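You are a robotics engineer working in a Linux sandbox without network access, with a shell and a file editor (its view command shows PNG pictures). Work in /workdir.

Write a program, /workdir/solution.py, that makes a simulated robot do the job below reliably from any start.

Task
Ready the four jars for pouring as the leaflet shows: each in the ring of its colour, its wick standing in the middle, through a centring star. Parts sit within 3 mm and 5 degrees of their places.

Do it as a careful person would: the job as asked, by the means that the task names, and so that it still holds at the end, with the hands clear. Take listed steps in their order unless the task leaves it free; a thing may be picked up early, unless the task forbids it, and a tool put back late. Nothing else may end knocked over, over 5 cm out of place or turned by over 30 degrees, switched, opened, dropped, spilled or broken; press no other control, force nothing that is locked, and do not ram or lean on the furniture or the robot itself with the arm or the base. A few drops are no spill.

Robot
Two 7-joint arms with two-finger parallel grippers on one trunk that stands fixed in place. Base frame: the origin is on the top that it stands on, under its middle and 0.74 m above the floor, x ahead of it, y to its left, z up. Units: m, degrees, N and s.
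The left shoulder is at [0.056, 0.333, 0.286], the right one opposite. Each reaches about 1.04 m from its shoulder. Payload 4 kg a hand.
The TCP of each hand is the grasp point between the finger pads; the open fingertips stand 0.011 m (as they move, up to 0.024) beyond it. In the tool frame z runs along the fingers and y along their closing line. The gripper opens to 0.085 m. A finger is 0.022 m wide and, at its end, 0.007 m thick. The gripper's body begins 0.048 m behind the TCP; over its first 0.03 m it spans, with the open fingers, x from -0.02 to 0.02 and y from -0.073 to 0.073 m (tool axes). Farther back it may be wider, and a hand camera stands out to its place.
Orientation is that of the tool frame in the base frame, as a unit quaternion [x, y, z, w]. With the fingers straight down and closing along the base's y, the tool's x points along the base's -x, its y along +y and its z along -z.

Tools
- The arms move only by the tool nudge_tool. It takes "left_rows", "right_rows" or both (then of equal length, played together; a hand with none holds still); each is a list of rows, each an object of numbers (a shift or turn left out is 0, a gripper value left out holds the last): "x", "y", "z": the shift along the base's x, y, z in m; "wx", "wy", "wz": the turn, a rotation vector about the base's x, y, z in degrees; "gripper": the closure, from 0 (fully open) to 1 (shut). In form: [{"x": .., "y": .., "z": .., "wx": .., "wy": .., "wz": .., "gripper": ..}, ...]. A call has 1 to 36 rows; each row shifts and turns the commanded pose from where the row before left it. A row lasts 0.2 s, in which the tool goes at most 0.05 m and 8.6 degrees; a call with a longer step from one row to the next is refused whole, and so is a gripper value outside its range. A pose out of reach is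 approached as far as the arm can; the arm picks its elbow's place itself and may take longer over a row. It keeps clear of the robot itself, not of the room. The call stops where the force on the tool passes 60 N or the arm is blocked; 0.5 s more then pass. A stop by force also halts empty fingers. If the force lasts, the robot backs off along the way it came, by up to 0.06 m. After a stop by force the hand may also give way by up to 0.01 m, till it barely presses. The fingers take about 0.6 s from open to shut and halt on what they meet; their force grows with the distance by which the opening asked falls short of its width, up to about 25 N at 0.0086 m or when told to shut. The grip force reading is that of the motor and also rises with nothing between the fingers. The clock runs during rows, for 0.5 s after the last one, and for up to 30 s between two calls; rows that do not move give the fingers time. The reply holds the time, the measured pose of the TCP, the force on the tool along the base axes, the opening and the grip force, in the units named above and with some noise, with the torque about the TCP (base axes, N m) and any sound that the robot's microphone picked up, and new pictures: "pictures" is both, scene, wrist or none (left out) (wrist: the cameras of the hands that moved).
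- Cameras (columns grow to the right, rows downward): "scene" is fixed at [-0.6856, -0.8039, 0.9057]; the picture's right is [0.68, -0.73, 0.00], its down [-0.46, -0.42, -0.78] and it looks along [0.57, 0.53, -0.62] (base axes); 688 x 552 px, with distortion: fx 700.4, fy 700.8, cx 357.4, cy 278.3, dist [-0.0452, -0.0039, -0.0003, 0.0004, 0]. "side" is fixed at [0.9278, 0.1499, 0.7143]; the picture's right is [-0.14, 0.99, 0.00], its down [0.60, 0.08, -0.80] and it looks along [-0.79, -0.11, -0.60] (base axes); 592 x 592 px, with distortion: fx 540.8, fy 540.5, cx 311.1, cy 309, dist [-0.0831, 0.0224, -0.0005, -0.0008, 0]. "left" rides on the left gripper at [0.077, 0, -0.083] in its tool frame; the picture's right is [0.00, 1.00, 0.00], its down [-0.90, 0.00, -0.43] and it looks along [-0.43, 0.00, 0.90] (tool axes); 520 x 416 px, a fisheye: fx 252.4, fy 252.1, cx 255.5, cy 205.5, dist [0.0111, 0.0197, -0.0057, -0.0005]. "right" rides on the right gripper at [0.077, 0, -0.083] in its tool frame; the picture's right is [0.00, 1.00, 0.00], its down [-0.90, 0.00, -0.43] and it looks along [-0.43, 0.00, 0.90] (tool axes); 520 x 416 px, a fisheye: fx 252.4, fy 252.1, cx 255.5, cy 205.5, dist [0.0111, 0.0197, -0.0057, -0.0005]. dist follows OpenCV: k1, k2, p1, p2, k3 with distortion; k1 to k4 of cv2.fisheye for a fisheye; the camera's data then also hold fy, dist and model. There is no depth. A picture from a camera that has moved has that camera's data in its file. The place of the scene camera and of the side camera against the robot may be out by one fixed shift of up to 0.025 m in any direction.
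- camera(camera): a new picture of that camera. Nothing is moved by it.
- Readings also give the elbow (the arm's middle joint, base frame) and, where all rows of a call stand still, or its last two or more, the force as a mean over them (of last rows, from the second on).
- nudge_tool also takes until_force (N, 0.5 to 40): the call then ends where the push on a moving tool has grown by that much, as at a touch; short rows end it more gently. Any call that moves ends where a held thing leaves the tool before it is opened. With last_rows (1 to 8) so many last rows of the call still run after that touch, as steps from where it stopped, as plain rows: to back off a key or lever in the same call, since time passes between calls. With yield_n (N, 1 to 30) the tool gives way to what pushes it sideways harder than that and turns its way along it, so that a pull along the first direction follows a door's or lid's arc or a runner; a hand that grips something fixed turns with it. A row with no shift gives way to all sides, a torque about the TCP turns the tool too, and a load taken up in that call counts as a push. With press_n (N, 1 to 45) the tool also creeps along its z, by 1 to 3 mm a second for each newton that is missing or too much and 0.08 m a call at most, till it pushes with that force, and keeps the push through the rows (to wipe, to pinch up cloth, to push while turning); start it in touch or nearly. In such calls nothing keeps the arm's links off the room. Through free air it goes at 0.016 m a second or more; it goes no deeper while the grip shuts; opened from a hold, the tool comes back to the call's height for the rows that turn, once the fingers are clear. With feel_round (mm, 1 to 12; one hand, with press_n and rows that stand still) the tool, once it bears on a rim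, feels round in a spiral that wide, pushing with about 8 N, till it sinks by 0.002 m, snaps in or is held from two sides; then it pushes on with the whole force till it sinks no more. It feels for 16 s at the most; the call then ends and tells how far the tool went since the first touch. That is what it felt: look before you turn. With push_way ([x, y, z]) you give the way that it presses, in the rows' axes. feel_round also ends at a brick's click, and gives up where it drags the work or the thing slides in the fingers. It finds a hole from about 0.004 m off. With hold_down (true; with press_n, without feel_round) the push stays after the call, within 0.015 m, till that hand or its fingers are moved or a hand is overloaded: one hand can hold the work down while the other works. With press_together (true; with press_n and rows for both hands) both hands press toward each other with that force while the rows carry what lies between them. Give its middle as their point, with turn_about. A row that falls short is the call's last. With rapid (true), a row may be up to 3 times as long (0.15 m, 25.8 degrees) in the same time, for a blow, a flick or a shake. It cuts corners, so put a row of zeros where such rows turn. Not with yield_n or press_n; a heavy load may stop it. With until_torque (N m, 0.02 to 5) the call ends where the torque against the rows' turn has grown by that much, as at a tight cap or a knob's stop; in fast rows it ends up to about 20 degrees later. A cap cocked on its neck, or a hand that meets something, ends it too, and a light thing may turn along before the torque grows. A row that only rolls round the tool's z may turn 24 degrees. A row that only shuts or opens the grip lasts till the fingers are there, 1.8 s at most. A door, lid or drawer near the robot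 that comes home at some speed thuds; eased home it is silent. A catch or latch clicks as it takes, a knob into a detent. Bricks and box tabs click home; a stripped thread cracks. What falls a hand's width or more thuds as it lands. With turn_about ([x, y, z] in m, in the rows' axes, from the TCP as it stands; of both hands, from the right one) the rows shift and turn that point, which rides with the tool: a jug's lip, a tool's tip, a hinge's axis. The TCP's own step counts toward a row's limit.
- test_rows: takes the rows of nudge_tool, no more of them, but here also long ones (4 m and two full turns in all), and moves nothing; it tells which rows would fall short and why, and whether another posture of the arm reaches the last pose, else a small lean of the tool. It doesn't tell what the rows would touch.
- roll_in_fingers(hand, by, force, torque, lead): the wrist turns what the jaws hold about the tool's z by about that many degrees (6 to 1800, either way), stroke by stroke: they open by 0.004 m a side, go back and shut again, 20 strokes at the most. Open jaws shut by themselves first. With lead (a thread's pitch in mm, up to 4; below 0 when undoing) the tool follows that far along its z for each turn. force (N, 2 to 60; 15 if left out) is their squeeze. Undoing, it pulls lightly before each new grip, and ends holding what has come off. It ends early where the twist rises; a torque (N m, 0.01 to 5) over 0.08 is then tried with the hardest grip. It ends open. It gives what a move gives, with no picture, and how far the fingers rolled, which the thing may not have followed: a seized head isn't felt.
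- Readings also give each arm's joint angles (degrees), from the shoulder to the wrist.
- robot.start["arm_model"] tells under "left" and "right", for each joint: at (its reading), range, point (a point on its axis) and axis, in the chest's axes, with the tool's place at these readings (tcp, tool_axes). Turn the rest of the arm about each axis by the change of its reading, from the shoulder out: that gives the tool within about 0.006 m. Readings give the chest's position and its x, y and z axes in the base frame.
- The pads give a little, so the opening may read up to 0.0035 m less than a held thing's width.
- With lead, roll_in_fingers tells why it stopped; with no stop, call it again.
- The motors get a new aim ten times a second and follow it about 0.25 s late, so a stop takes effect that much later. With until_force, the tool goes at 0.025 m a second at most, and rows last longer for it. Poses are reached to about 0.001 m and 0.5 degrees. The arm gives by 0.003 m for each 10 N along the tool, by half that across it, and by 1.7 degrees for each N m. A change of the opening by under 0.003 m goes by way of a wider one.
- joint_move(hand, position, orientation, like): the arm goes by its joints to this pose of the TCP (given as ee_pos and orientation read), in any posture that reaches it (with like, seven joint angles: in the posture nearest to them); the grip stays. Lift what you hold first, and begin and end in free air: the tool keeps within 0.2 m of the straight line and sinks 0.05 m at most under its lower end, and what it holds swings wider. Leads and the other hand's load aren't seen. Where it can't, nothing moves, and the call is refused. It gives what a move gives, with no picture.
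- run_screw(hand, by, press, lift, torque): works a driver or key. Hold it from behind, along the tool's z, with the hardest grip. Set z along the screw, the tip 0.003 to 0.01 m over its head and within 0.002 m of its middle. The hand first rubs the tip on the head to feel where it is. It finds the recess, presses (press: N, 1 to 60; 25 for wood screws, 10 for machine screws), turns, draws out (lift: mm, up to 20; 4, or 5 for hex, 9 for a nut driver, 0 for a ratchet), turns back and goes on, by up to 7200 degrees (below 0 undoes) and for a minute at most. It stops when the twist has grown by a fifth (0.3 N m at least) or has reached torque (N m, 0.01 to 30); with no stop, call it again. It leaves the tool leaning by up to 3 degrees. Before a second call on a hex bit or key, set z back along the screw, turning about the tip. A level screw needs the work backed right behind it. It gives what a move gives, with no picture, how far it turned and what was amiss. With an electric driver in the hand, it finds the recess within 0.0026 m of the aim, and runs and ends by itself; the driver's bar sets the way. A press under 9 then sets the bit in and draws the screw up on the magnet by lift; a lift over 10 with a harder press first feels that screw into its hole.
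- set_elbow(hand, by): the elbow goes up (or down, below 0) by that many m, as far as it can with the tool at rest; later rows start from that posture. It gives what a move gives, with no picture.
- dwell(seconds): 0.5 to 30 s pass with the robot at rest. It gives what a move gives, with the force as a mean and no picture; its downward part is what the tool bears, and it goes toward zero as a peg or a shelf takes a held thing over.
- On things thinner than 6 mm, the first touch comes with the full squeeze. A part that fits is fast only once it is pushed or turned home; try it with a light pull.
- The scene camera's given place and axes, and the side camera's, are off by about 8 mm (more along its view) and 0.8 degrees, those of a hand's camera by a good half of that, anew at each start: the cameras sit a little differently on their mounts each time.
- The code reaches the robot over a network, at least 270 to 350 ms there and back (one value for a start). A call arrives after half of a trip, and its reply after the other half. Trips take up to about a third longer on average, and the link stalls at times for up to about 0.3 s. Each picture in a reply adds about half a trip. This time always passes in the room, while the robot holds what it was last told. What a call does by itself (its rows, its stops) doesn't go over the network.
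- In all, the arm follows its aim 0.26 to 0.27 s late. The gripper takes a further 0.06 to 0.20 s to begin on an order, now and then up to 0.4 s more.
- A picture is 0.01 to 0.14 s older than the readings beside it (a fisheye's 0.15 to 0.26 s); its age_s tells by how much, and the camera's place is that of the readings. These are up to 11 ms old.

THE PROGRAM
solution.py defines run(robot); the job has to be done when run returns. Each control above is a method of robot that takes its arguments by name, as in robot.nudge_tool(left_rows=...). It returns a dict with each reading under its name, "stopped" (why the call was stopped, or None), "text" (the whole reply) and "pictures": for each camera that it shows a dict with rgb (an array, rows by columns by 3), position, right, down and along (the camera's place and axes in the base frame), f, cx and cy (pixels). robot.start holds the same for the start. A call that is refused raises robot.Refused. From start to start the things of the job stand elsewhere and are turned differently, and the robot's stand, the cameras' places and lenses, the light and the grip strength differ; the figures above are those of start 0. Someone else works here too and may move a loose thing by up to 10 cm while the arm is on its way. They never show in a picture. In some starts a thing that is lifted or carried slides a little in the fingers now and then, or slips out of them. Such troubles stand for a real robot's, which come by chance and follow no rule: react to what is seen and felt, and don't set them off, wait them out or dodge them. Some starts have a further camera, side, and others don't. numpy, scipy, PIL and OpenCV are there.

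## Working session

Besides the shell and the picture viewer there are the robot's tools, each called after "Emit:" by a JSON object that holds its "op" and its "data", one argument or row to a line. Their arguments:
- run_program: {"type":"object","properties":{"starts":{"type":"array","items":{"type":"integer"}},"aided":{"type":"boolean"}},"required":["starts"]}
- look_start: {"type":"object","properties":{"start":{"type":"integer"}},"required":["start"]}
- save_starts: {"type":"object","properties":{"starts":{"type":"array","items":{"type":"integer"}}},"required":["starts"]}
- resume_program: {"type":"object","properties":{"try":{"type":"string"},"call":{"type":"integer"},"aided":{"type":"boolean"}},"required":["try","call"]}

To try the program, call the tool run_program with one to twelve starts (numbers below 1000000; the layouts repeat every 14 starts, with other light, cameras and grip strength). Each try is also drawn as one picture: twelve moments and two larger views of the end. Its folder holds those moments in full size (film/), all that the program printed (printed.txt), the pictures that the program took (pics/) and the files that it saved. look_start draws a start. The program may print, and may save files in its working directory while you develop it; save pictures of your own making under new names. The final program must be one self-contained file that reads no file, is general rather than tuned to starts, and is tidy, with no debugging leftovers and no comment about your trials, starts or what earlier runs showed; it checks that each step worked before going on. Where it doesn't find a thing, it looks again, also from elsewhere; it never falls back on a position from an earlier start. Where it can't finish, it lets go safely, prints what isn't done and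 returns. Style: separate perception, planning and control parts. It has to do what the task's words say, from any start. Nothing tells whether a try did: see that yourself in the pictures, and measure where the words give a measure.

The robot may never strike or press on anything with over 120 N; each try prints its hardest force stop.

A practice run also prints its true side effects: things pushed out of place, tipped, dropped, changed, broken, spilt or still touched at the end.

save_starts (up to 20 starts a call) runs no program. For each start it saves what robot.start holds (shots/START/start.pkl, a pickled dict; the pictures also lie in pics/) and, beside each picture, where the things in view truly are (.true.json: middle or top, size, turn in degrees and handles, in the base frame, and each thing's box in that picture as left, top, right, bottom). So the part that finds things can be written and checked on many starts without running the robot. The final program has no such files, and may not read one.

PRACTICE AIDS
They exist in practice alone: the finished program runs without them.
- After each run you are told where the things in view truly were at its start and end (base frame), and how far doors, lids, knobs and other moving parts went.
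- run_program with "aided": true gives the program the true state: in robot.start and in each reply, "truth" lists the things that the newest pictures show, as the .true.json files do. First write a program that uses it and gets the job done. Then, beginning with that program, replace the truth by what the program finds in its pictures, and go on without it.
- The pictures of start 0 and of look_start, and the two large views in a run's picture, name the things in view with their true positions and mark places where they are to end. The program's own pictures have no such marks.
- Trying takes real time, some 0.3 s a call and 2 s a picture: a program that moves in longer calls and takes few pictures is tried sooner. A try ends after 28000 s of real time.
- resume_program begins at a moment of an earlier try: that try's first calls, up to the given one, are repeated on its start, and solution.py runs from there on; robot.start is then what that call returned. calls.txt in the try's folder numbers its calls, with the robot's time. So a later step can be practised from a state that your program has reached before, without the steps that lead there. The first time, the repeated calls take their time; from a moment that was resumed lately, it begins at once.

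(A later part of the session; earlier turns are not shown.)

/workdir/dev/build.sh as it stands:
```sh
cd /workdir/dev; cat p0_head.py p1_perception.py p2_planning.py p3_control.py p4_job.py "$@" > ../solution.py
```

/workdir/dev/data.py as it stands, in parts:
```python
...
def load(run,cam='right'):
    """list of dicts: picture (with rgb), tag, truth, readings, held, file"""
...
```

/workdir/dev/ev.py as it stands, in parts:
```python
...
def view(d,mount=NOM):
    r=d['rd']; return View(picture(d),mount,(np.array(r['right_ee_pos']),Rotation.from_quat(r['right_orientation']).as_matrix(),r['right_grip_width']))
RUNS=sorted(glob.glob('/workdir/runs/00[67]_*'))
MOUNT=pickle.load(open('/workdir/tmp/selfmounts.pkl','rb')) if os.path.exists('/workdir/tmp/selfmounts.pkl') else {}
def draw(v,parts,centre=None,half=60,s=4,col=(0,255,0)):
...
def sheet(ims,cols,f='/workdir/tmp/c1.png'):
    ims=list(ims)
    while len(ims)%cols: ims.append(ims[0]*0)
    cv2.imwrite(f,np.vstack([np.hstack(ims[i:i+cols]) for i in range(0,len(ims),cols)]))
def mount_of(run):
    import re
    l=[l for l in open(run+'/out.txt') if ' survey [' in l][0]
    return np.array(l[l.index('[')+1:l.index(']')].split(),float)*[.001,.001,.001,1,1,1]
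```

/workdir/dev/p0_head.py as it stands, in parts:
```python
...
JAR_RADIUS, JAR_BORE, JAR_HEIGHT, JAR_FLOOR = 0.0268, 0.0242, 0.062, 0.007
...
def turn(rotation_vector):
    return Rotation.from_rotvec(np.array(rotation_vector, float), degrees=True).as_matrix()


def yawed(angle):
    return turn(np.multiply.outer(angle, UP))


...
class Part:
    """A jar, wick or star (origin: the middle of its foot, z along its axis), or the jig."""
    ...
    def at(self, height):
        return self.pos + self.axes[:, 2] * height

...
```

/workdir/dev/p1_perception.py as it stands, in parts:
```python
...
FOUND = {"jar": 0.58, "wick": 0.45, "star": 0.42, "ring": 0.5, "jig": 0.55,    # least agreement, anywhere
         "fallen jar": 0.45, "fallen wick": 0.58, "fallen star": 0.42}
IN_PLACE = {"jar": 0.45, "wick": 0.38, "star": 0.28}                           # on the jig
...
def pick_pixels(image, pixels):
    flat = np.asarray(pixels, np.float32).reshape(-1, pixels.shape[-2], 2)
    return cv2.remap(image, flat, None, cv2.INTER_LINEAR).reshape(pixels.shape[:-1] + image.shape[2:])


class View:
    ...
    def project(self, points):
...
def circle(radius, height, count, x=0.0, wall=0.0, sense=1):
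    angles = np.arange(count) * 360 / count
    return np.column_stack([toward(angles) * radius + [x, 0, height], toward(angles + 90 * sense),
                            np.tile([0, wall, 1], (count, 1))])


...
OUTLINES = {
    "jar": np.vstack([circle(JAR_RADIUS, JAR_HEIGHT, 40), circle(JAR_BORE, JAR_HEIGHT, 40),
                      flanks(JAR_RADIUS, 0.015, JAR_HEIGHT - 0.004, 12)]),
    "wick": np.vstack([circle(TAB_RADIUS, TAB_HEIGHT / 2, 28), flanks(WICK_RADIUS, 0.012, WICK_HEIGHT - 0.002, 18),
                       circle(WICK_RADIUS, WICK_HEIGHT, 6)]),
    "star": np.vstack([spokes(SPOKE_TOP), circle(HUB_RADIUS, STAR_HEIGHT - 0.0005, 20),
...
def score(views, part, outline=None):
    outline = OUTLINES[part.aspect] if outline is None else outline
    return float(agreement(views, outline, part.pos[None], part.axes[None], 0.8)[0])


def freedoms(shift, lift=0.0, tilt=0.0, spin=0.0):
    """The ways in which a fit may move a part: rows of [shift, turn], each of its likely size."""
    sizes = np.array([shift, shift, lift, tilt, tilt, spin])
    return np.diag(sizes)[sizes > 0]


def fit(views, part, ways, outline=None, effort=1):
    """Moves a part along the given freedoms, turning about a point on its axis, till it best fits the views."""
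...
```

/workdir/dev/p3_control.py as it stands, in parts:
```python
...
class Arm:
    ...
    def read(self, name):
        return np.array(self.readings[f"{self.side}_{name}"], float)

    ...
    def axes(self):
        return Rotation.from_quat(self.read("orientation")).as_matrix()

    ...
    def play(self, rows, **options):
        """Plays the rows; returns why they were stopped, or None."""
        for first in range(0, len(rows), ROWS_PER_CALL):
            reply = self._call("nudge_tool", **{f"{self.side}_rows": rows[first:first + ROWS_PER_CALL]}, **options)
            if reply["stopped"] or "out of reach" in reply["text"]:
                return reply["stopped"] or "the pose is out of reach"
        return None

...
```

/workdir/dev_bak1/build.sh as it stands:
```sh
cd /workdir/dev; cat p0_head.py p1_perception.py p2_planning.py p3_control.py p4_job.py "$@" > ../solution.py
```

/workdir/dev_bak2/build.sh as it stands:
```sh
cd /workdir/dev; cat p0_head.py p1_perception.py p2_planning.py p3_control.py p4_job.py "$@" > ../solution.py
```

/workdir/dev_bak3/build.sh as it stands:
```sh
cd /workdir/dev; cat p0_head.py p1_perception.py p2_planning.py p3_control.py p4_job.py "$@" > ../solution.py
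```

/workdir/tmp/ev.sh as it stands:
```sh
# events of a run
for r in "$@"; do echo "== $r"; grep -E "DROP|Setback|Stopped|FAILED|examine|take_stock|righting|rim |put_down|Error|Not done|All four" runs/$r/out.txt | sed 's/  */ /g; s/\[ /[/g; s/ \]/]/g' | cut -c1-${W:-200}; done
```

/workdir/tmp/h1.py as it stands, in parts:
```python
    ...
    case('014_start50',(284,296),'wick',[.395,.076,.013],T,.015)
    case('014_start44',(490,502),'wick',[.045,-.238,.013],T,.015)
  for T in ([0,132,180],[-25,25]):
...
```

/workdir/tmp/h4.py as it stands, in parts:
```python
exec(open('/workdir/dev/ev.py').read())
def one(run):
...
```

Emit:
{"op": "run_program", "data": {
  "starts": [0,23,112,113,114,115,117,118,119,120,122,124],
  "aided": true
}}

```text
start 0: the program ran to its end; ended at 713 s after 433 calls; force stops 0; side effects: none; picture: runs/016_start0/film.png
truly, at the start (base frame, m): pouring jig middle [0.047, -0.132, 0.014], turned 43.0 degrees; class jar middle [-0.179, -0.319, 0.04], turned 47.0 degrees; tabbed wick middle [0.361, 0.014, 0.057], turned 54.0 degrees; centring star middle [0.397, 0.074, 0.022], turned 54.0 degrees; class jar middle [-0.165, -0.481, 0.04], turned 47.0 degrees; tabbed wick middle [0.308, 0.053, 0.057], turned 54.0 degrees; centring star middle [0.384, 0.167, 0.022], turned 79.0 degrees; class jar middle [-0.254, -0.4, 0.04], turned 47.0 degrees; tabbed wick middle [0.255, 0.093, 0.057], turned 54.0 degrees; centring star middle [0.29, 0.147, 0.022], turned 104.0 degrees; class jar middle [-0.091, -0.4, 0.04], turned 47.0 degrees; tabbed wick middle [0.202, 0.132, 0.057], turned 54.0 degrees; centring star middle [0.28, 0.24, 0.022], turned 129.0 degrees; wick board middle [0.32, 0.125, 0.005], turned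 54.0 degrees
truly, at the end (base frame, m): pouring jig middle [0.047, -0.132, 0.014], turned 43.0 degrees; class jar middle [-0.044, -0.216, 0.045], turned 10.0 degrees; tabbed wick middle [0.136, -0.049, 0.069], turned 71.0 degrees; centring star middle [0.012, -0.154, 0.081], turned 42.0 degrees; class jar middle [0.016, -0.159, 0.045], turned -60.0 degrees; tabbed wick middle [0.076, -0.104, 0.069], turned 55.0 degrees; centring star middle [0.133, -0.043, 0.081], turned 43.0 degrees; class jar middle [0.076, -0.104, 0.045], turned -60.0 degrees; tabbed wick middle [0.017, -0.16, 0.069], turned 58.0 degrees; centring star middle [-0.045, -0.222, 0.081], turned 162.0 degrees; class jar middle [0.136, -0.048, 0.045], turned -109.0 degrees; tabbed wick middle [-0.044, -0.216, 0.069], turned 109.0 degrees; centring star middle [0.074, -0.11, 0.081], turned 161.0 degrees; wicking leaflet middle [-0.258, 0.026, 0.133], turned 38.0 degrees
All four jars are ready for pouring.
real 1164 cpu 115

start 23: the program ran to its end; ended at 759 s after 481 calls; force stops 0; side effects: none; picture: runs/016_start23/film.png
truly, at the start (base frame, m): pouring jig middle [0.481, -0.03, 0.014], turned 134.0 degrees; class jar middle [0.676, -0.274, 0.04], turned 141.0 degrees; tabbed wick middle [0.37, 0.246, 0.057], turned 134.0 degrees; centring star middle [0.317, 0.291, 0.022], turned 134.0 degrees; class jar middle [0.837, -0.25, 0.04], turned 141.0 degrees; tabbed wick middle [0.322, 0.2, 0.057], turned 134.0 degrees; centring star middle [0.223, 0.295, 0.022], turned 159.0 degrees; class jar middle [0.761, -0.343, 0.04], turned 141.0 degrees; tabbed wick middle [0.275, 0.154, 0.057], turned 134.0 degrees; centring star middle [0.227, 0.198, 0.022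], turned -176.0 degrees; class jar middle [0.752, -0.181, 0.04], turned 141.0 degrees; tabbed wick middle [0.227, 0.109, 0.057], turned 134.0 degrees; centring star middle [0.133, 0.204, 0.022], turned -151.0 degrees; wicking leaflet middle [0.252, -0.194, 0.133], turned 143.0 degrees; wick board middle [0.254, 0.224, 0.005], turned 134.0 degrees
truly, at the end (base frame, m): pouring jig middle [0.481, -0.03, 0.014], turned 134.0 degrees; class jar middle [0.566, -0.118, 0.045], turned 145.0 degrees; tabbed wick middle [0.398, 0.059, 0.069], turned 119.0 degrees; centring star middle [0.505, -0.065, 0.081], turned 135.0 degrees; class jar middle [0.51, -0.059, 0.045], turned 124.0 degrees; tabbed wick middle [0.511, -0.059, 0.069], turned 100.0 degrees; centring star middle [0.45, -0.005, 0.081], turned 133.0 degrees; class jar middle [0.454, 0.0, 0.045], turned -116.0 degrees; tabbed wick middle [0.566, -0.118, 0.069], turned 91.0 degrees; centring star middle [0.561, -0.123, 0.081], turned 133.0 degrees; class jar middle [0.397, 0.06, 0.045], turned 174.0 degrees; tabbed wick middle [0.454, 0.001, 0.069], turned 118.0 degrees; centring star middle [0.404, 0.059, 0.081], turned -106.0 degrees; wicking leaflet middle [0.252, -0.194, 0.133], turned 143.0 degrees
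All four jars are ready for pouring.
real 1138 cpu 91

start 112: the program ran to its end; ended at 2813 s after 1020 calls; force stops 0; side effects: none; picture: runs/016_start112/film.png
truly, at the start (base frame, m): pouring jig middle [0.047, -0.132, 0.014], turned 43.0 degrees; class jar middle [-0.179, -0.319, 0.04], turned 47.0 degrees; tabbed wick middle [0.361, 0.014, 0.057], turned 54.0 degrees; centring star middle [0.397, 0.074, 0.022], turned 54.0 degrees; class jar middle [-0.165, -0.481, 0.04], turned 47.0 degrees; tabbed wick middle [0.308, 0.053, 0.057], turned 54.0 degrees; centring star middle [0.385, 0.167, 0.022], turned 79.0 degrees; class jar middle [-0.254, -0.4, 0.04], turned 47.0 degrees; tabbed wick middle [0.255, 0.092, 0.057], turned 54.0 degrees; centring star middle [0.29, 0.147, 0.022], turned 104.0 degrees; class jar middle [-0.091, -0.4, 0.04], turned 47.0 degrees; tabbed wick middle [0.202, 0.132, 0.057], turned 54.0 degrees; centring star middle [0.28, 0.24, 0.022], turned 129.0 degrees; wick board middle [0.32, 0.125, 0.005], turned 54.0 degrees
truly, at the end (base frame, m): pouring jig middle [0.047, -0.132, 0.014], turned 43.0 degrees; class jar middle [-0.044, -0.216, 0.045], turned 11.0 degrees; tabbed wick middle [0.076, -0.104, 0.069], turned 89.0 degrees; centring star middle [0.011, -0.155, 0.081], turned 43.0 degrees; class jar middle [0.016, -0.16, 0.045], turned -51.0 degrees; tabbed wick middle [0.044, -0.048, 0.013], turned 114.0 degrees; centring star middle [0.385, 0.167, 0.022], turned 79.0 degrees; class jar middle [0.076, -0.104, 0.045], turned -60.0 degrees; tabbed wick middle [0.016, -0.161, 0.069], turned 58.0 degrees; centring star middle [-0.044, -0.216, 0.06], turned 130.0 degrees; class jar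 middle [0.136, -0.049, 0.045], turned -110.0 degrees; tabbed wick middle [-0.058, -0.229, 0.069], turned -179.0 degrees; centring star middle [0.075, -0.11, 0.081], turned 163.0 degrees; wicking leaflet middle [-0.258, 0.026, 0.133], turned 38.0 degrees
Not done: the wick of the red ring, the wick of the blue ring, the star of the red ring, the star of the blue ring
real 5161 cpu 1473

start 113: the program ran to its end; ended at 903 s after 553 calls; force stops 0; side effects: none; picture: runs/016_start113/film.png
truly, at the start (base frame, m): pouring jig middle [0.059, -0.141, 0.014], turned 43.0 degrees; class jar middle [-0.204, -0.341, 0.04], turned 46.0 degrees; tabbed wick middle [0.307, -0.02, 0.057], turned 46.0 degrees; centring star middle [0.351, 0.035, 0.022], turned 46.0 degrees; class jar middle [-0.194, -0.504, 0.04], turned 46.0 degrees; tabbed wick middle [0.26, 0.026, 0.057], turned 46.0 degrees; centring star middle [0.351, 0.128, 0.022], turned 71.0 degrees; class jar middle [-0.281, -0.42, 0.04], turned 46.0 degrees; tabbed wick middle [0.212, 0.072, 0.057], turned 46.0 degrees; centring star middle [0.255, 0.122, 0.022], turned 96.0 degrees; class jar middle [-0.118, -0.425, 0.04], turned 46.0 degrees; tabbed wick middle [0.165, 0.118, 0.057], turned 46.0 degrees; centring star middle [0.257, 0.215, 0.022], turned 121.0 degrees; wick board middle [0.281, 0.096, 0.005], turned 46.0 degrees
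truly, at the end (base frame, m): pouring jig middle [0.061, -0.141, 0.014], turned 43.0 degrees; class jar middle [-0.03, -0.224, 0.045], turned 9.0 degrees; tabbed wick middle [0.09, -0.114, 0.069], turned 78.0 degrees; centring star middle [0.025, -0.164, 0.081], turned 44.0 degrees; class jar middle [0.03, -0.169, 0.045], turned -121.0 degrees; tabbed wick middle [0.029, -0.168, 0.069], turned 40.0 degrees; centring star middle [0.085, -0.109, 0.081], turned 42.0 degrees; class jar middle [0.09, -0.113, 0.045], turned -72.0 degrees; tabbed wick middle [-0.031, -0.224, 0.069], turned 38.0 degrees; centring star middle [-0.032, -0.231, 0.081], turned 164.0 degrees; class jar middle [0.15, -0.057, 0.045], turned -132.0 degrees; tabbed wick middle [0.149, -0.058, 0.069], turned -2.0 degrees; centring star middle [0.147, -0.063, 0.081], turned 162.0 degrees; wicking leaflet middle [-0.245, 0.092, 0.133], turned 49.0 degrees; wick board middle [0.281, 0.096, 0.005], turned 46.0 degrees
All four jars are ready for pouring.
real 1499 cpu 136

start 114: the program ran to its end; ended at 2334 s after 960 calls; force stops 0; side effects: none; picture: runs/016_start114/film.png
truly, at the start (base frame, m): pouring jig middle [0.04, -0.131, 0.014], turned 41.0 degrees; class jar middle [-0.191, -0.33, 0.04], turned 31.0 degrees; tabbed wick middle [0.324, 0.007, 0.057], turned 37.0 degrees; centring star middle [0.376, 0.055, 0.022], turned 37.0 degrees; class jar middle [-0.223, -0.49, 0.04], turned 31.0 degrees; tabbed wick middle [0.284, 0.06, 0.057], turned 37.0 degrees; centring star middle [0.39, 0.148, 0.022], turned 62.0 degrees; class jar middle [-0.285, -0.388, 0.04], turned 31.0 degrees; tabbed wick middle [0.244, 0.113, 0.057], turned 37.0 degrees; centring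 star middle [0.293, 0.155, 0.022], turned 87.0 degrees; class jar middle [-0.129, -0.433, 0.04], turned 31.0 degrees; tabbed wick middle [0.204, 0.165, 0.057], turned 37.0 degrees; centring star middle [0.31, 0.247, 0.022], turned 112.0 degrees; wick board middle [0.316, 0.126, 0.005], turned 37.0 degrees
truly, at the end (base frame, m): pouring jig middle [0.04, -0.131, 0.014], turned 41.0 degrees; class jar middle [-0.051, -0.213, 0.045], turned -8.0 degrees; tabbed wick middle [0.009, -0.158, 0.069], turned 79.0 degrees; centring star middle [-0.053, -0.219, 0.081], turned 162.0 degrees; class jar middle [0.009, -0.158, 0.045], turned -66.0 degrees; tabbed wick middle [-0.052, -0.212, 0.069], turned 68.0 degrees; centring star middle [0.066, -0.099, 0.081], turned 42.0 degrees; class jar middle [0.071, -0.104, 0.045], turned 9.0 degrees; tabbed wick middle [0.071, -0.104, 0.069], turned 49.0 degrees; centring star middle [0.007, -0.164, 0.081], turned 163.0 degrees; class jar middle [0.132, -0.05, 0.045], turned -127.0 degrees; tabbed wick middle [0.133, -0.049, 0.069], turned 40.0 degrees; centring star middle [0.246, 0.12, 0.021], turned -168.0 degrees; wicking leaflet middle [-0.225, 0.097, 0.133], turned 58.0 degrees
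Not done: the star of the blue ring
real 4093 cpu 982

start 115: the program ran to its end; ended at 2621 s after 820 calls; force stops 0; side effects: none; picture: runs/016_start115/film.png
truly, at the start (base frame, m): pouring jig middle [0.009, -0.2, 0.014], turned 45.0 degrees; class jar middle [-0.201, -0.351, 0.04], turned 41.0 degrees; tabbed wick middle [0.24, -0.055, 0.057], turned 43.0 degrees; centring star middle [0.287, -0.003, 0.022], turned 43.0 degrees; class jar middle [-0.205, -0.514, 0.04], turned 41.0 degrees; tabbed wick middle [0.195, -0.007, 0.057], turned 43.0 degrees; centring star middle [0.292, 0.091, 0.022], turned 68.0 degrees; class jar middle [-0.284, -0.423, 0.04], turned 41.0 degrees; tabbed wick middle [0.15, 0.041, 0.057], turned 43.0 degrees; centring star middle [0.195, 0.089, 0.022], turned 93.0 degrees; class jar middle [-0.122, -0.441, 0.04], turned 41.0 degrees; tabbed wick middle [0.105, 0.09, 0.057], turned 43.0 degrees; centring star middle [0.202, 0.182, 0.022], turned 118.0 degrees; wick board middle [0.221, 0.061, 0.005], turned 43.0 degrees
truly, at the end (base frame, m): pouring jig middle [0.009, -0.2, 0.014], turned 45.0 degrees; class jar middle [-0.078, -0.287, 0.045], turned 26.0 degrees; tabbed wick middle [-0.078, -0.288, 0.069], turned 148.0 degrees; centring star middle [-0.08, -0.294, 0.081], turned 165.0 degrees; class jar middle [-0.021, -0.228, 0.045], turned 6.0 degrees; tabbed wick middle [0.182, -0.051, 0.011], turned 125.0 degrees; centring star middle [0.033, -0.166, 0.081], turned 45.0 degrees; class jar middle [0.037, -0.17, 0.045], turned 163.0 degrees; tabbed wick middle [-0.021, -0.228, 0.069], turned 67.0 degrees; centring star middle [-0.022, -0.234, 0.081], turned 164.0 degrees; class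 jar middle [0.095, -0.113, 0.045], turned -74.0 degrees; tabbed wick middle [0.038, -0.17, 0.069], turned 59.0 degrees; centring star middle [0.202, 0.182, 0.022], turned 118.0 degrees; jar board middle [-0.203, -0.432, 0.005], turned 41.0 degrees
Not done: the wick of the blue ring, the star of the blue ring
real 4743 cpu 1419

start 117: the program ran to its end; ended at 706 s after 470 calls; force stops 0; side effects: none; picture: runs/016_start117/film.png
truly, at the start (base frame, m): pouring jig middle [0.496, -0.004, 0.014], turned 130.0 degrees; class jar middle [0.69, -0.256, 0.04], turned 125.0 degrees; tabbed wick middle [0.366, 0.239, 0.057], turned 139.0 degrees; centring star middle [0.309, 0.281, 0.022], turned 139.0 degrees; class jar middle [0.851, -0.277, 0.04], turned 125.0 degrees; tabbed wick middle [0.322, 0.19, 0.057], turned 139.0 degrees; centring star middle [0.215, 0.276, 0.022], turned 164.0 degrees; class jar middle [0.753, -0.346, 0.04], turned 125.0 degrees; tabbed wick middle [0.279, 0.14, 0.057], turned 139.0 degrees; centring star middle [0.227, 0.18, 0.022], turned -171.0 degrees; class jar middle [0.788, -0.187, 0.04], turned 125.0 degrees; tabbed wick middle [0.235, 0.09, 0.057], turned 139.0 degrees; centring star middle [0.134, 0.177, 0.022], turned -146.0 degrees; wick board middle [0.252, 0.208, 0.005], turned 139.0 degrees; wicking leaflet middle [0.269, -0.225, 0.133], turned 136.0 degrees
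truly, at the end (base frame, m): pouring jig middle [0.496, -0.004, 0.014], turned 130.0 degrees; class jar middle [0.575, -0.097, 0.045], turned 138.0 degrees; tabbed wick middle [0.469, 0.028, 0.069], turned 119.0 degrees; centring star middle [0.517, -0.038, 0.081], turned 130.0 degrees; class jar middle [0.523, -0.034, 0.045], turned -162.0 degrees; tabbed wick middle [0.522, -0.034, 0.069], turned 109.0 degrees; centring star middle [0.465, 0.023, 0.081], turned 131.0 degrees; class jar middle [0.469, 0.028, 0.045], turned -125.0 degrees; tabbed wick middle [0.575, -0.098, 0.069], turned 100.0 degrees; centring star middle [0.571, -0.102, 0.081], turned 130.0 degrees; class jar middle [0.417, 0.09, 0.045], turned 169.0 degrees; tabbed wick middle [0.418, 0.091, 0.069], turned -174.0 degrees; centring star middle [0.423, 0.089, 0.081], turned -111.0 degrees; wicking leaflet middle [0.269, -0.225, 0.133], turned 136.0 degrees; wick board middle [0.252, 0.208, 0.005], turned 139.0 degrees
All four jars are ready for pouring.
real 1222 cpu 106

start 118: the program ran to its end; ended at 1721 s after 691 calls; force stops 0; side effects: none; picture: runs/016_start118/film.png
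truly, at the start (base frame, m): pouring jig middle [0.058, -0.133, 0.014], turned 56.0 degrees; class jar middle [-0.175, -0.324, 0.04], turned 44.0 degrees; tabbed wick middle [0.31, -0.036, 0.057], turned 37.0 degrees; centring star middle [0.362, 0.011, 0.022], turned 37.0 degrees; class jar middle [-0.17, -0.487, 0.04], turned 44.0 degrees; tabbed wick middle [0.271, 0.017, 0.057], turned 37.0 degrees; centring star middle [0.377, 0.103, 0.022], turned 62.0 degrees; class jar middle [-0.254, -0.401, 0.04], turned 44.0 degrees; tabbed wick middle [0.231, 0.07, 0.057], turned 37.0 degrees; centring star middle [0.281, 0.112, 0.022], turned 87.0 degrees; class jar middle [-0.091, -0.41, 0.04], turned 44.0 degrees; tabbed wick middle [0.192, 0.123, 0.057], turned 37.0 degrees; centring star middle [0.298, 0.204, 0.022], turned 112.0 degrees; wick board middle [0.303, 0.082, 0.005], turned 37.0 degrees
truly, at the end (base frame, m): pouring jig middle [0.058, -0.133, 0.014], turned 56.0 degrees; class jar middle [-0.012, -0.234, 0.045], turned -10.0 degrees; tabbed wick middle [0.31, -0.036, 0.057], turned 37.0 degrees; centring star middle [-0.017, -0.229, 0.081], turned 56.0 degrees; class jar middle [-0.171, -0.48, 0.036], turned 1.0 degrees; tabbed wick middle [-0.012, -0.234, 0.069], turned 140.0 degrees; centring star middle [0.123, -0.028, 0.081], turned 54.0 degrees; class jar middle [0.081, -0.099, 0.045], turned -61.0 degrees; tabbed wick middle [0.08, -0.097, 0.069], turned 31.0 degrees; centring star middle [0.076, -0.094, 0.081], turned 55.0 degrees; class jar middle [0.128, -0.032, 0.045], turned -140.0 degrees; tabbed wick middle [0.128, -0.031, 0.069], turned 40.0 degrees; centring star middle [0.298, 0.204, 0.022], turned 112.0 degrees; wicking leaflet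 middle [-0.239, 0.046, 0.133], turned 33.0 degrees
Not done: the jar of the orange ring, the wick of the orange ring, the star of the orange ring
real 3270 cpu 793

start 119: the program ran to its end; ended at 880 s after 536 calls; force stops 0; side effects: none; picture: runs/016_start119/film.png
truly, at the start (base frame, m): pouring jig middle [0.5, 0.015, 0.014], turned 133.0 degrees; class jar middle [0.646, -0.247, 0.04], turned 137.0 degrees; tabbed wick middle [0.352, 0.229, 0.057], turned 132.0 degrees; centring star middle [0.301, 0.277, 0.022], turned 132.0 degrees; class jar middle [0.808, -0.234, 0.04], turned 137.0 degrees; tabbed wick middle [0.303, 0.185, 0.057], turned 132.0 degrees; centring star middle [0.207, 0.283, 0.022], turned 157.0 degrees; class jar middle [0.726, -0.322, 0.04], turned 137.0 degrees; tabbed wick middle [0.254, 0.141, 0.057], turned 132.0 degrees; centring star middle [0.207, 0.186, 0.022], turned -178.0 degrees; class jar middle [0.728, -0.159, 0.04], turned 137.0 degrees; tabbed wick middle [0.205, 0.097, 0.057], turned 132.0 degrees; centring star middle [0.114, 0.195, 0.022], turned -153.0 degrees; wicking leaflet middle [0.273, -0.226, 0.133], turned 140.0 degrees; wick board middle [0.235, 0.211, 0.005], turned 132.0 degrees
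truly, at the end (base frame, m): pouring jig middle [0.5, 0.015, 0.014], turned 133.0 degrees; class jar middle [0.585, -0.074, 0.045], turned 160.0 degrees; tabbed wick middle [0.585, -0.074, 0.069], turned 118.0 degrees; centring star middle [0.579, -0.079, 0.081], turned 132.0 degrees; class jar middle [0.529, -0.014, 0.045], turned 140.0 degrees; tabbed wick middle [0.528, -0.014, 0.069], turned 97.0 degrees; centring star middle [0.48, 0.043, 0.081], turned -108.0 degrees; class jar middle [0.473, 0.045, 0.045], turned 74.0 degrees; tabbed wick middle [0.473, 0.045, 0.069], turned 107.0 degrees; centring star middle [0.524, -0.018, 0.081], turned 134.0 degrees; class jar middle [0.416, 0.106, 0.045], turned 170.0 degrees; tabbed wick middle [0.415, 0.106, 0.069], turned 125.0 degrees; centring star middle [0.422, 0.103, 0.081], turned -107.0 degrees; wicking leaflet middle [0.273, -0.226, 0.133], turned 140.0 degrees
All four jars are ready for pouring.
real 1445 cpu 145

start 120: the program ran to its end; ended at 1766 s after 733 calls; force stops 0; side effects: none; picture: runs/016_start120/film.png
truly, at the start (base frame, m): pouring jig middle [0.5, -0.01, 0.014], turned 117.0 degrees; class jar middle [0.678, -0.243, 0.04], turned 134.0 degrees; tabbed wick middle [0.371, 0.238, 0.057], turned 130.0 degrees; centring star middle [0.32, 0.287, 0.022], turned 130.0 degrees; class jar middle [0.84, -0.238, 0.04], turned 134.0 degrees; tabbed wick middle [0.32, 0.195, 0.057], turned 130.0 degrees; centring star middle [0.227, 0.296, 0.022], turned 155.0 degrees; class jar middle [0.755, -0.322, 0.04], turned 134.0 degrees; tabbed wick middle [0.27, 0.153, 0.057], turned 130.0 degrees; centring star middle [0.225, 0.199, 0.022], turned -180.0 degrees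; class jar middle [0.764, -0.159, 0.04], turned 134.0 degrees; tabbed wick middle [0.219, 0.11, 0.057], turned 130.0 degrees; centring star middle [0.132, 0.211, 0.022], turned -155.0 degrees; wicking leaflet middle [0.247, -0.183, 0.133], turned 129.0 degrees; wick board middle [0.253, 0.223, 0.005], turned 130.0 degrees
truly, at the end (base frame, m): pouring jig middle [0.5, -0.01, 0.014], turned 117.0 degrees; class jar middle [0.556, -0.118, 0.045], turned 142.0 degrees; tabbed wick middle [0.52, -0.046, 0.069], turned 99.0 degrees; centring star middle [0.514, -0.049, 0.081], turned 117.0 degrees; class jar middle [0.52, -0.046, 0.045], turned 121.0 degrees; tabbed wick middle [0.556, -0.119, 0.069], turned 89.0 degrees; centring star middle [0.438, 0.097, 0.081], turned 117.0 degrees; class jar middle [0.583, -0.002, 0.027], turned 11.0 degrees; tabbed wick middle [0.427, -0.11, 0.006], turned 154.0 degrees; centring star middle [0.562, -0.121, 0.081], turned -122.0 degrees; class jar middle [0.444, 0.1, 0.045], turned 174.0 degrees; tabbed wick middle [0.444, 0.1, 0.069], turned 107.0 degrees; centring star middle [0.132, 0.211, 0.022], turned -155.0 degrees; wicking leaflet middle [0.247, -0.183, 0.133], turned 129.0 degrees
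Not done: the jar of the green ring, the wick of the green ring, the star of the green ring
real 3176 cpu 689

start 122: the program ran to its end; ended at 1259 s after 727 calls; force stops 0; side effects: none; picture: runs/016_start122/film.png
truly, at the start (base frame, m): pouring jig middle [0.527, 0.033, 0.014], turned 151.0 degrees; class jar middle [0.64, -0.337, 0.04], turned 134.0 degrees; tabbed wick middle [0.373, 0.25, 0.057], turned 134.0 degrees; centring star middle [0.32, 0.296, 0.022], turned 134.0 degrees; class jar middle [0.803, -0.334, 0.04], turned 134.0 degrees; tabbed wick middle [0.326, 0.204, 0.057], turned 134.0 degrees; centring star middle [0.226, 0.299, 0.022], turned 159.0 degrees; class jar middle [0.716, -0.417, 0.04], turned 134.0 degrees; tabbed wick middle [0.278, 0.158, 0.057], turned 134.0 degrees; centring star middle [0.23, 0.202, 0.022], turned -176.0 degrees; class jar middle [0.727, -0.254, 0.04], turned 134.0 degrees; tabbed wick middle [0.231, 0.112, 0.057], turned 134.0 degrees; centring star middle [0.137, 0.208, 0.022], turned -151.0 degrees; wicking leaflet middle [0.273, -0.214, 0.133], turned 134.0 degrees; wick board middle [0.257, 0.228, 0.005], turned 134.0 degrees
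truly, at the end (base frame, m): pouring jig middle [0.527, 0.033, 0.014], turned 151.0 degrees; class jar middle [0.634, -0.026, 0.045], turned 175.0 degrees; tabbed wick middle [0.633, -0.027, 0.069], turned 105.0 degrees; centring star middle [0.63, -0.021, 0.081], turned 30.0 degrees; class jar middle [0.564, 0.014, 0.045], turned 155.0 degrees; tabbed wick middle [0.563, 0.014, 0.069], turned 105.0 degrees; centring star middle [0.488, 0.047, 0.081], turned 150.0 degrees; class jar middle [0.491, 0.054, 0.045], turned 165.0 degrees; tabbed wick middle [0.419, 0.091, 0.069], turned 61.0 degrees; centring star middle [0.561, 0.007, 0.081], turned 152.0 degrees; class jar middle [0.419, 0.092, 0.045], turned -129.0 degrees; tabbed wick middle [0.49, 0.053, 0.069], turned 106.0 degrees; centring star middle [0.426, 0.092, 0.081], turned -89.0 degrees; wicking leaflet middle [0.282, -0.214, 0.133], turned 134.0 degrees
All four jars are ready for pouring.
real 2053 cpu 238

start 124: the program ran to its end; ended at 1208 s after 509 calls; force stops 0; side effects: ready jar broken; picture: runs/016_start124/film.png
truly, at the start (base frame, m): pouring jig middle [0.527, 0.028, 0.014], turned 149.0 degrees; class jar middle [0.69, -0.255, 0.04], turned 126.0 degrees; tabbed wick middle [0.357, 0.246, 0.057], turned 131.0 degrees; centring star middle [0.305, 0.294, 0.022], turned 131.0 degrees; class jar middle [0.851, -0.274, 0.04], turned 126.0 degrees; tabbed wick middle [0.307, 0.203, 0.057], turned 131.0 degrees; centring star middle [0.212, 0.302, 0.022], turned 156.0 degrees; class jar middle [0.754, -0.344, 0.04], turned 126.0 degrees; tabbed wick middle [0.258, 0.159, 0.057], turned 131.0 degrees; centring star middle [0.211, 0.205, 0.022], turned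 -179.0 degrees; class jar middle [0.787, -0.185, 0.04], turned 126.0 degrees; tabbed wick middle [0.208, 0.115, 0.057], turned 131.0 degrees; centring star middle [0.118, 0.215, 0.022], turned -154.0 degrees; wicking leaflet middle [0.259, -0.184, 0.133], turned 137.0 degrees; wick board middle [0.239, 0.23, 0.005], turned 131.0 degrees
truly, at the end (base frame, m): pouring jig middle [0.527, 0.028, 0.014], turned 149.0 degrees; class jar middle [0.633, -0.035, 0.045], turned 145.0 degrees; tabbed wick middle [0.633, -0.035, 0.069], turned 100.0 degrees; centring star middle [0.629, -0.041, 0.081], turned 149.0 degrees; class jar middle [-17.985, 3.199, -60.732], turned -106.0 degrees; tabbed wick middle [0.491, 0.049, 0.069], turned 130.0 degrees; centring star middle [0.429, 0.092, 0.081], turned -91.0 degrees; class jar middle [0.492, 0.049, 0.045], turned 155.0 degrees; tabbed wick middle [0.421, 0.092, 0.069], turned 110.0 degrees; centring star middle [0.488, 0.042, 0.081], turned 150.0 degrees; class jar middle [0.422, 0.091, 0.045], turned 165.0 degrees; tabbed wick middle [0.208, 0.115, 0.057], turned 131.0 degrees; centring star middle [0.118, 0.215, 0.022], turned -154.0 degrees; wicking leaflet middle [0.259, -0.184, 0.133], turned 137.0 degrees
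Not done: the jar of the orange ring, the wick of the orange ring, the star of the orange ring
real 2217 cpu 523
```

```bash
cd /workdir && sh dev/build.sh
f(){ W=150 sh tmp/ev.sh $1 | grep -v -E "take_stock|put_down FAILED|induced|set_aside FAILED|inspect FAILED" | grep -v -E "s0\.[0-9]+> -> no" | sed -E 's/examine <[^>]*> ->/ex ->/; s/(FAILED <[^>]*>).*/\1/' | uniq -c | cut -c6- | sed -n "$2"; }
declare -f f > tmp/f.sh; sed -i 's/W=150/W=400/' tmp/f.sh; . tmp/f.sh; f 016_start118 1,16p | cut -c1-140; f 016_start120 1,22p | cut -c1-140; f 016_start124 1,8p | cut -c1-140
```

```text
 1 == 016_start118
 1 DROP jar [0.036 -0.163 0.147] [([-0.072, -0.135, 0.027], 90)]
 1  rim 51 0.109 0.33
 1  rim -129 0.099 0.45
 1 106 227.9 ex -> <jar orange [-0.0962 -0.1147 0.0268] t90 s0.64 merr[-0.2 0.6 -0.2] tt90 y51> 
 1  righting <jar orange [-0.0962 -0.1147 0.0268] t90 s0.64 merr[-0.2 0.6 -0.2] tt90 y51> to [-0.17 -0.45 0.036] 90 0
 1 Setback: there is no clear way within reach
 1 136 283.1 put_down 
 1  rim 51 0.074 0.33
 1  rim -129 0.224 0.45
 1 148 321.9 ex -> <jar orange [-0.0461 -0.1527 0.0268] t90 s0.66 merr[-0.1 -0. -0.2] tt90 y-129> 
 1  righting <jar orange [-0.0461 -0.1527 0.0268] t90 s0.66 merr[-0.1 -0. -0.2] tt90 y-129> to [-0.17 -0.45 0.036] 90 0
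 1 162 365.3 put_down 
 1  rim -180 0.193 0.45
 1  rim 0 0.083 0.44
 1 176 404.2 ex -> <jar orange [-0.1689 -0.5129 0.0358] t90 s0.63 merr[-0.2 -0.9 -0.2] tt90 y-180> 
 1 == 016_start120
 1 DROP jar [0.48 0.027 0.149] [([0.614, 0.036, 0.027], 90)]
 1  rim -63 0.109 0.36
 1  rim 117 -0.013 0.12
 1 83 183.4 ex -> <jar green [0.6419 0.0495 0.0268] t90 s0.68 merr[0.2 -0.4 -0.2] tt90 y-63> 
 1  righting <jar green [0.6419 0.0495 0.0268] t90 s0.68 merr[0.2 -0.4 -0.2] tt90 y-63> to [0.795 -0.178 0.036] 90 -120
 1 97 224.4 put_down 
 1  rim 61 0.03 0.23
 1  rim -119 0.162 0.62
 1 109 261.7 ex -> <jar green [0.7948 -0.1795 0.0358] t90 s0.54 merr[0.8 -1.3 -0.2] tt90 y-119> 
 1  righting <jar green [0.7948 -0.1795 0.0358] t90 s0.54 merr[0.8 -1.3 -0.2] tt90 y-119> to [0.763 -0.159 0.009] 0 0
 1 123 301.6 put_down 
 1 135 325.6 ex -> no 
 1 147 368.4 ex -> no 
 1 189 600.8 ex -> no 
 1 201 649.3 ex -> no 
 1 213 689.3 ex -> no 
 1 255 873.8 ex -> no 
 1 273 934.4 ex -> no 
 6 Setback: no jar for the green ring was found
 1 DROP wick [0.519 -0.045 0.188] [([0.427, -0.11, 0.006], 95)]
 1 392 1172.5 ex -> <wick [0.4524 -0.0685 0.0095] t94 s0.82 merr[1. 0.9 0.2] tt95 y-32> 
 1 == 016_start124
 1 DROP jar [0.667 -0.086 0.153] [([-17.985, 3.199, -60.732], 75)]
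 8 Setback: no jar for the orange ring was found
 1 DROP wick [0.462 0.15 0.195] [([0.408, 0.177, 0.048], 0)]
 1 302 888.0 ex -> <wick [0.4083 0.1765 0.] t0 s0.63 err[0.3 -0.5 0.] tt0> 
 1 DROP star [0.319 0.199 0.112] [([0.25, 0.204, 0.022], 0)]
 1 422 1073.5 ex -> <star [0.2481 0.2107 0.009] t0 s0.60 err[-0.4 0.3 0.] tt0 y0.5> 
 1 Not done: the jar of the orange ring, the wick of the orange ring, the star of the orange ring
```

```bash
cd /workdir && . tmp/f.sh; f 016_start118 17,24p | cut -c1-140; c(){ sed -n "$2" runs/$1/calls_full.txt | grep -v -E "camera|every row" | sed -E 's/nudge_tool/n/; s/\] \[[^]]*\] \[[^]]*\]  ?/] /' | cut -c1-150; }; declare -f c >> tmp/f.sh; c 016_start120 110,124p; grep -E "^11[0-9] .* pick " runs/016_start120/out.txt; cat > tmp/show.py <<'E'
exec(open('/workdir/dev/ev.py').read())
ims=[]
for a in sys.argv[1:]:
    r,lo,hi=a.split(':'); 
    for d in load('/workdir/runs/'+r):
        if int(lo)<=d['n']<=int(hi):
            im=cv2.resize(cv2.imread(d['file']),None,fx=.75,fy=.75,interpolation=cv2.INTER_AREA); cv2.putText(im,f"{r[-3:]} {d['n']}",(130,16),0,.5,(0,255,0),2); ims.append(im)
sheet(ims,min(3,len(ims)))
E
python3 tmp/show.py 016_start120:110:129
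```

```text
 1  righting <jar orange [-0.1689 -0.5129 0.0358] t90 s0.63 merr[-0.2 -0.9 -0.2] tt90 y-180> to [-0.17 -0.45 0.036] 90 0
 1 Setback: there is no clear way within reach
 1 212 463.9 put_down 
 1  rim -179 0.235 0.45
 1  rim 1 0.066 0.43
 1 225 500.1 ex -> <jar orange [-0.167 -0.5123 0.0358] t90 s0.65 merr[0.5 -0.3 -0.2] tt90 y-179> 
 1  righting <jar orange [-0.167 -0.5123 0.0358] t90 s0.65 merr[0.5 -0.3 -0.2] tt90 y-179> to [-0.17 -0.45 0.036] 90 0
 1 Setback: there is no clear way within reach
111 n 277.3 23 {} [0.7634, -0.1629, 0.1534] 0.0801 [0.2, -0.1, 0.1]  pick
113 n 279.6 3 {} [0.7659, -0.1627, 0.09] 0.0801 [0.6, -0.3, 1.0]  pick
114 n 280.7 1 {} [0.7652, -0.1622, 0.0888] 0.0801 [-0.3, 0.1, -0.6]  pick
115 n 283.4 9 {'until_force': 5} [0.7645, -0.1623, 0.044] 0.0801 [-0.7, 0.9, 1.2]  pick
116 n 285.1 2 {} [0.7648, -0.1634, 0.0439] 0.0534 [0.1, 0.1, 1.1]  pick
118 n 287.3 2 {} [0.7654, -0.1636, 0.0694] 0.0534 [0.3, -0.2, 0.2]  pick
120 n 294.9 27 {} [0.7558, -0.1534, 0.0806] 0.0534 [1.3, -0.3, -2.1]  set_aside
121 n 298.2 13 {'until_force': 3} [0.7566, -0.1544, 0.0421] 0.0534 [-0.3, -0.4, 0.6] stopped in row 12 (right hand): the force on the tool changed by 
122 n 299.7 2 {} [0.7567, -0.1544, 0.0421] 0.0669 [0.6, 1.1, 0.5]  put_down
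123 n 301.6 5 {} [0.7563, -0.1546, 0.155] 0.0669 [-0.7, 0.1, -0.2]  put_down
118 287.3 pick jar [ 0.795 -0.18   0.036] [-1.358 -3.944  0.056] [-29.  44.] 
```

View /workdir/tmp/c1.png

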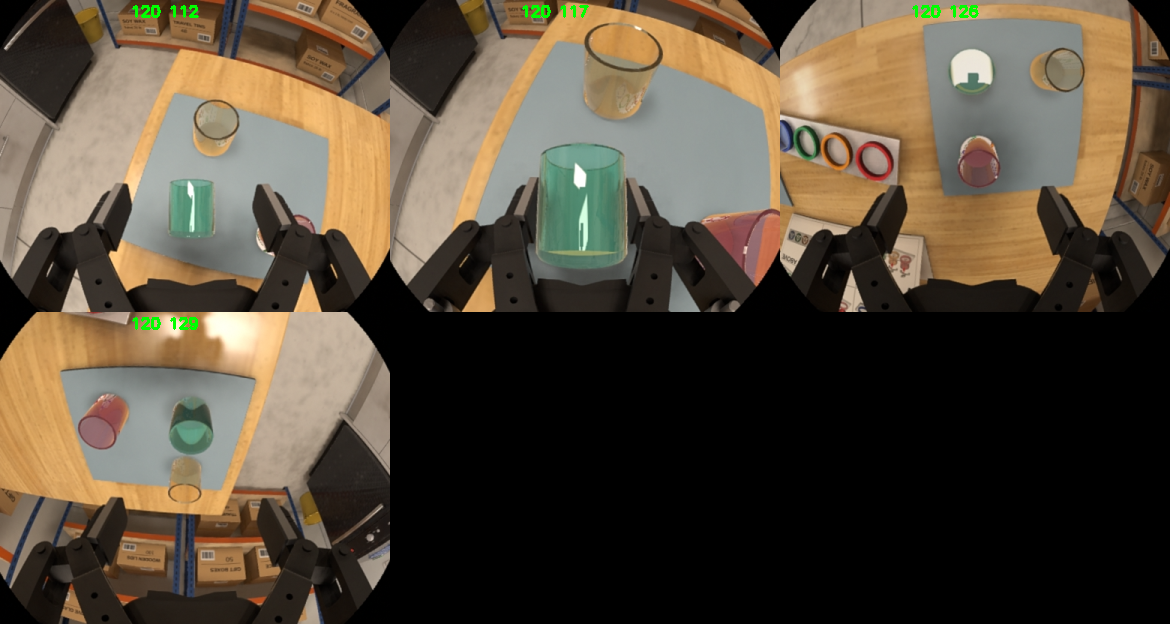

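```bash
cd /workdir && cat > tmp/h5.py <<'E'
exec(open('/workdir/dev/ev.py').read())
import re
def groove(v,k):
    g=cv2.GaussianBlur(v.shades[...,0],(0,0),.6)
    return cv2.dilate(cv2.morphologyEx(g,cv2.MORPH_BLACKHAT,cv2.getStructuringElement(cv2.MORPH_ELLIPSE,(k,k))),np.ones((3,3)))
def meas(vs,j,k):
    rim=j.pos+circle((JAR_BORE+JAR_RADIUS)/2,JAR_HEIGHT,60)[:,:3]@j.axes.T
    return np.mean([np.percentile(pick_pixels(groove(v,k),v.project(rim)),35) for v in vs])
ims=[]
for run in ['014_start44','014_start47','016_start118','016_start120','016_start113','016_start115','016_start119','016_start122','016_start23']:
    R='/workdir/runs/'+run; D=load(R); m=mount_of(R); k=0
    L=[(int(x[1]),np.array(x[2].split(),float),int(x[3]),int(x[4] or 0)) for l in open(R+'/out.txt') if (x:=re.match(r'(\d+) \S+ examine .*-> <jar \w+ \[(.*?)\] t(\d+).*tt\d+(?: y(\S+))?>',l))][:4]
    if run=='016_start120': L.append((135,np.array([.763,-.159,.009]),0,0))
    for n,p,t,y in L:
        if t not in(0,90): continue
        vs=[view(d,m) for d in D if d['n']<=n][-2:]
        j=fit(vs,Part('jar',p,yawed(y)@turn([t,0,0])),freedoms(.001,spin=1*(t>0)),OUTLINES['fallen jar' if n==135 or t else 'jar']); r=replace(j,pos=j.at(JAR_HEIGHT),axes=j.axes*[-1,1,-1])
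        print(run[-3:],n,t,*[f'{meas(vs,j,k):.3f}/{meas(vs,r,k):.3f}' for k in (5,7,9)],f'{j.score:.2f} {score(vs,j,OUTLINES["jar"]):.2f}/{score(vs,r,OUTLINES["jar"]):.2f}')
        if t or n==135:
          for v in vs:
            im=draw(v,[Part('wick',j.at(.075),j.axes*.01)],j.middle,55,2)[::,::].copy(); cv2.putText(im,f'{run[-3:]} {n}',(2,14),0,.5,(0,0,255),1); ims.append(cv2.resize(im,(180,180),interpolation=cv2.INTER_AREA))
sheet(ims,8)
E
python3 tmp/h5.py
```

```text
t44 92 90 0.060/0.010 0.079/0.018 0.122/0.025 0.64 0.64/0.53
t44 113 90 0.045/0.011 0.068/0.016 0.097/0.020 0.67 0.69/0.54
t47 40 0 0.497/0.005 0.578/0.008 0.599/0.014 0.68 0.68/0.32
t47 72 90 0.042/0.035 0.053/0.038 0.069/0.049 0.54 0.48/0.64
t47 98 90 0.023/0.056 0.036/0.069 0.052/0.077 0.56 0.50/0.62
118 106 90 0.034/0.046 0.046/0.060 0.056/0.075 0.62 0.56/0.57
118 148 90 0.059/0.035 0.069/0.046 0.083/0.059 0.63 0.61/0.60
118 176 90 0.046/0.045 0.064/0.048 0.121/0.052 0.62 0.54/0.61
118 225 90 0.046/0.051 0.059/0.055 0.084/0.061 0.62 0.55/0.62
120 83 90 0.016/0.032 0.028/0.038 0.044/0.047 0.63 0.60/0.51
120 109 90 0.036/0.043 0.065/0.052 0.103/0.065 0.57 0.57/0.47
120 398 90 0.038/0.038 0.046/0.053 0.058/0.065 0.57 0.63/0.54
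120 135 0 0.025/0.001 0.028/0.005 0.036/0.007 0.38 0.47/0.28
113 112 0 0.408/0.003 0.481/0.005 0.493/0.007 0.79 0.79/0.38
115 81 0 0.418/0.019 0.483/0.025 0.511/0.034 0.77 0.77/0.39
119 81 0 0.394/0.006 0.458/0.008 0.472/0.010 0.64 0.64/0.36
122 83 0 0.261/0.000 0.311/0.002 0.322/0.002 0.69 0.69/0.34
```

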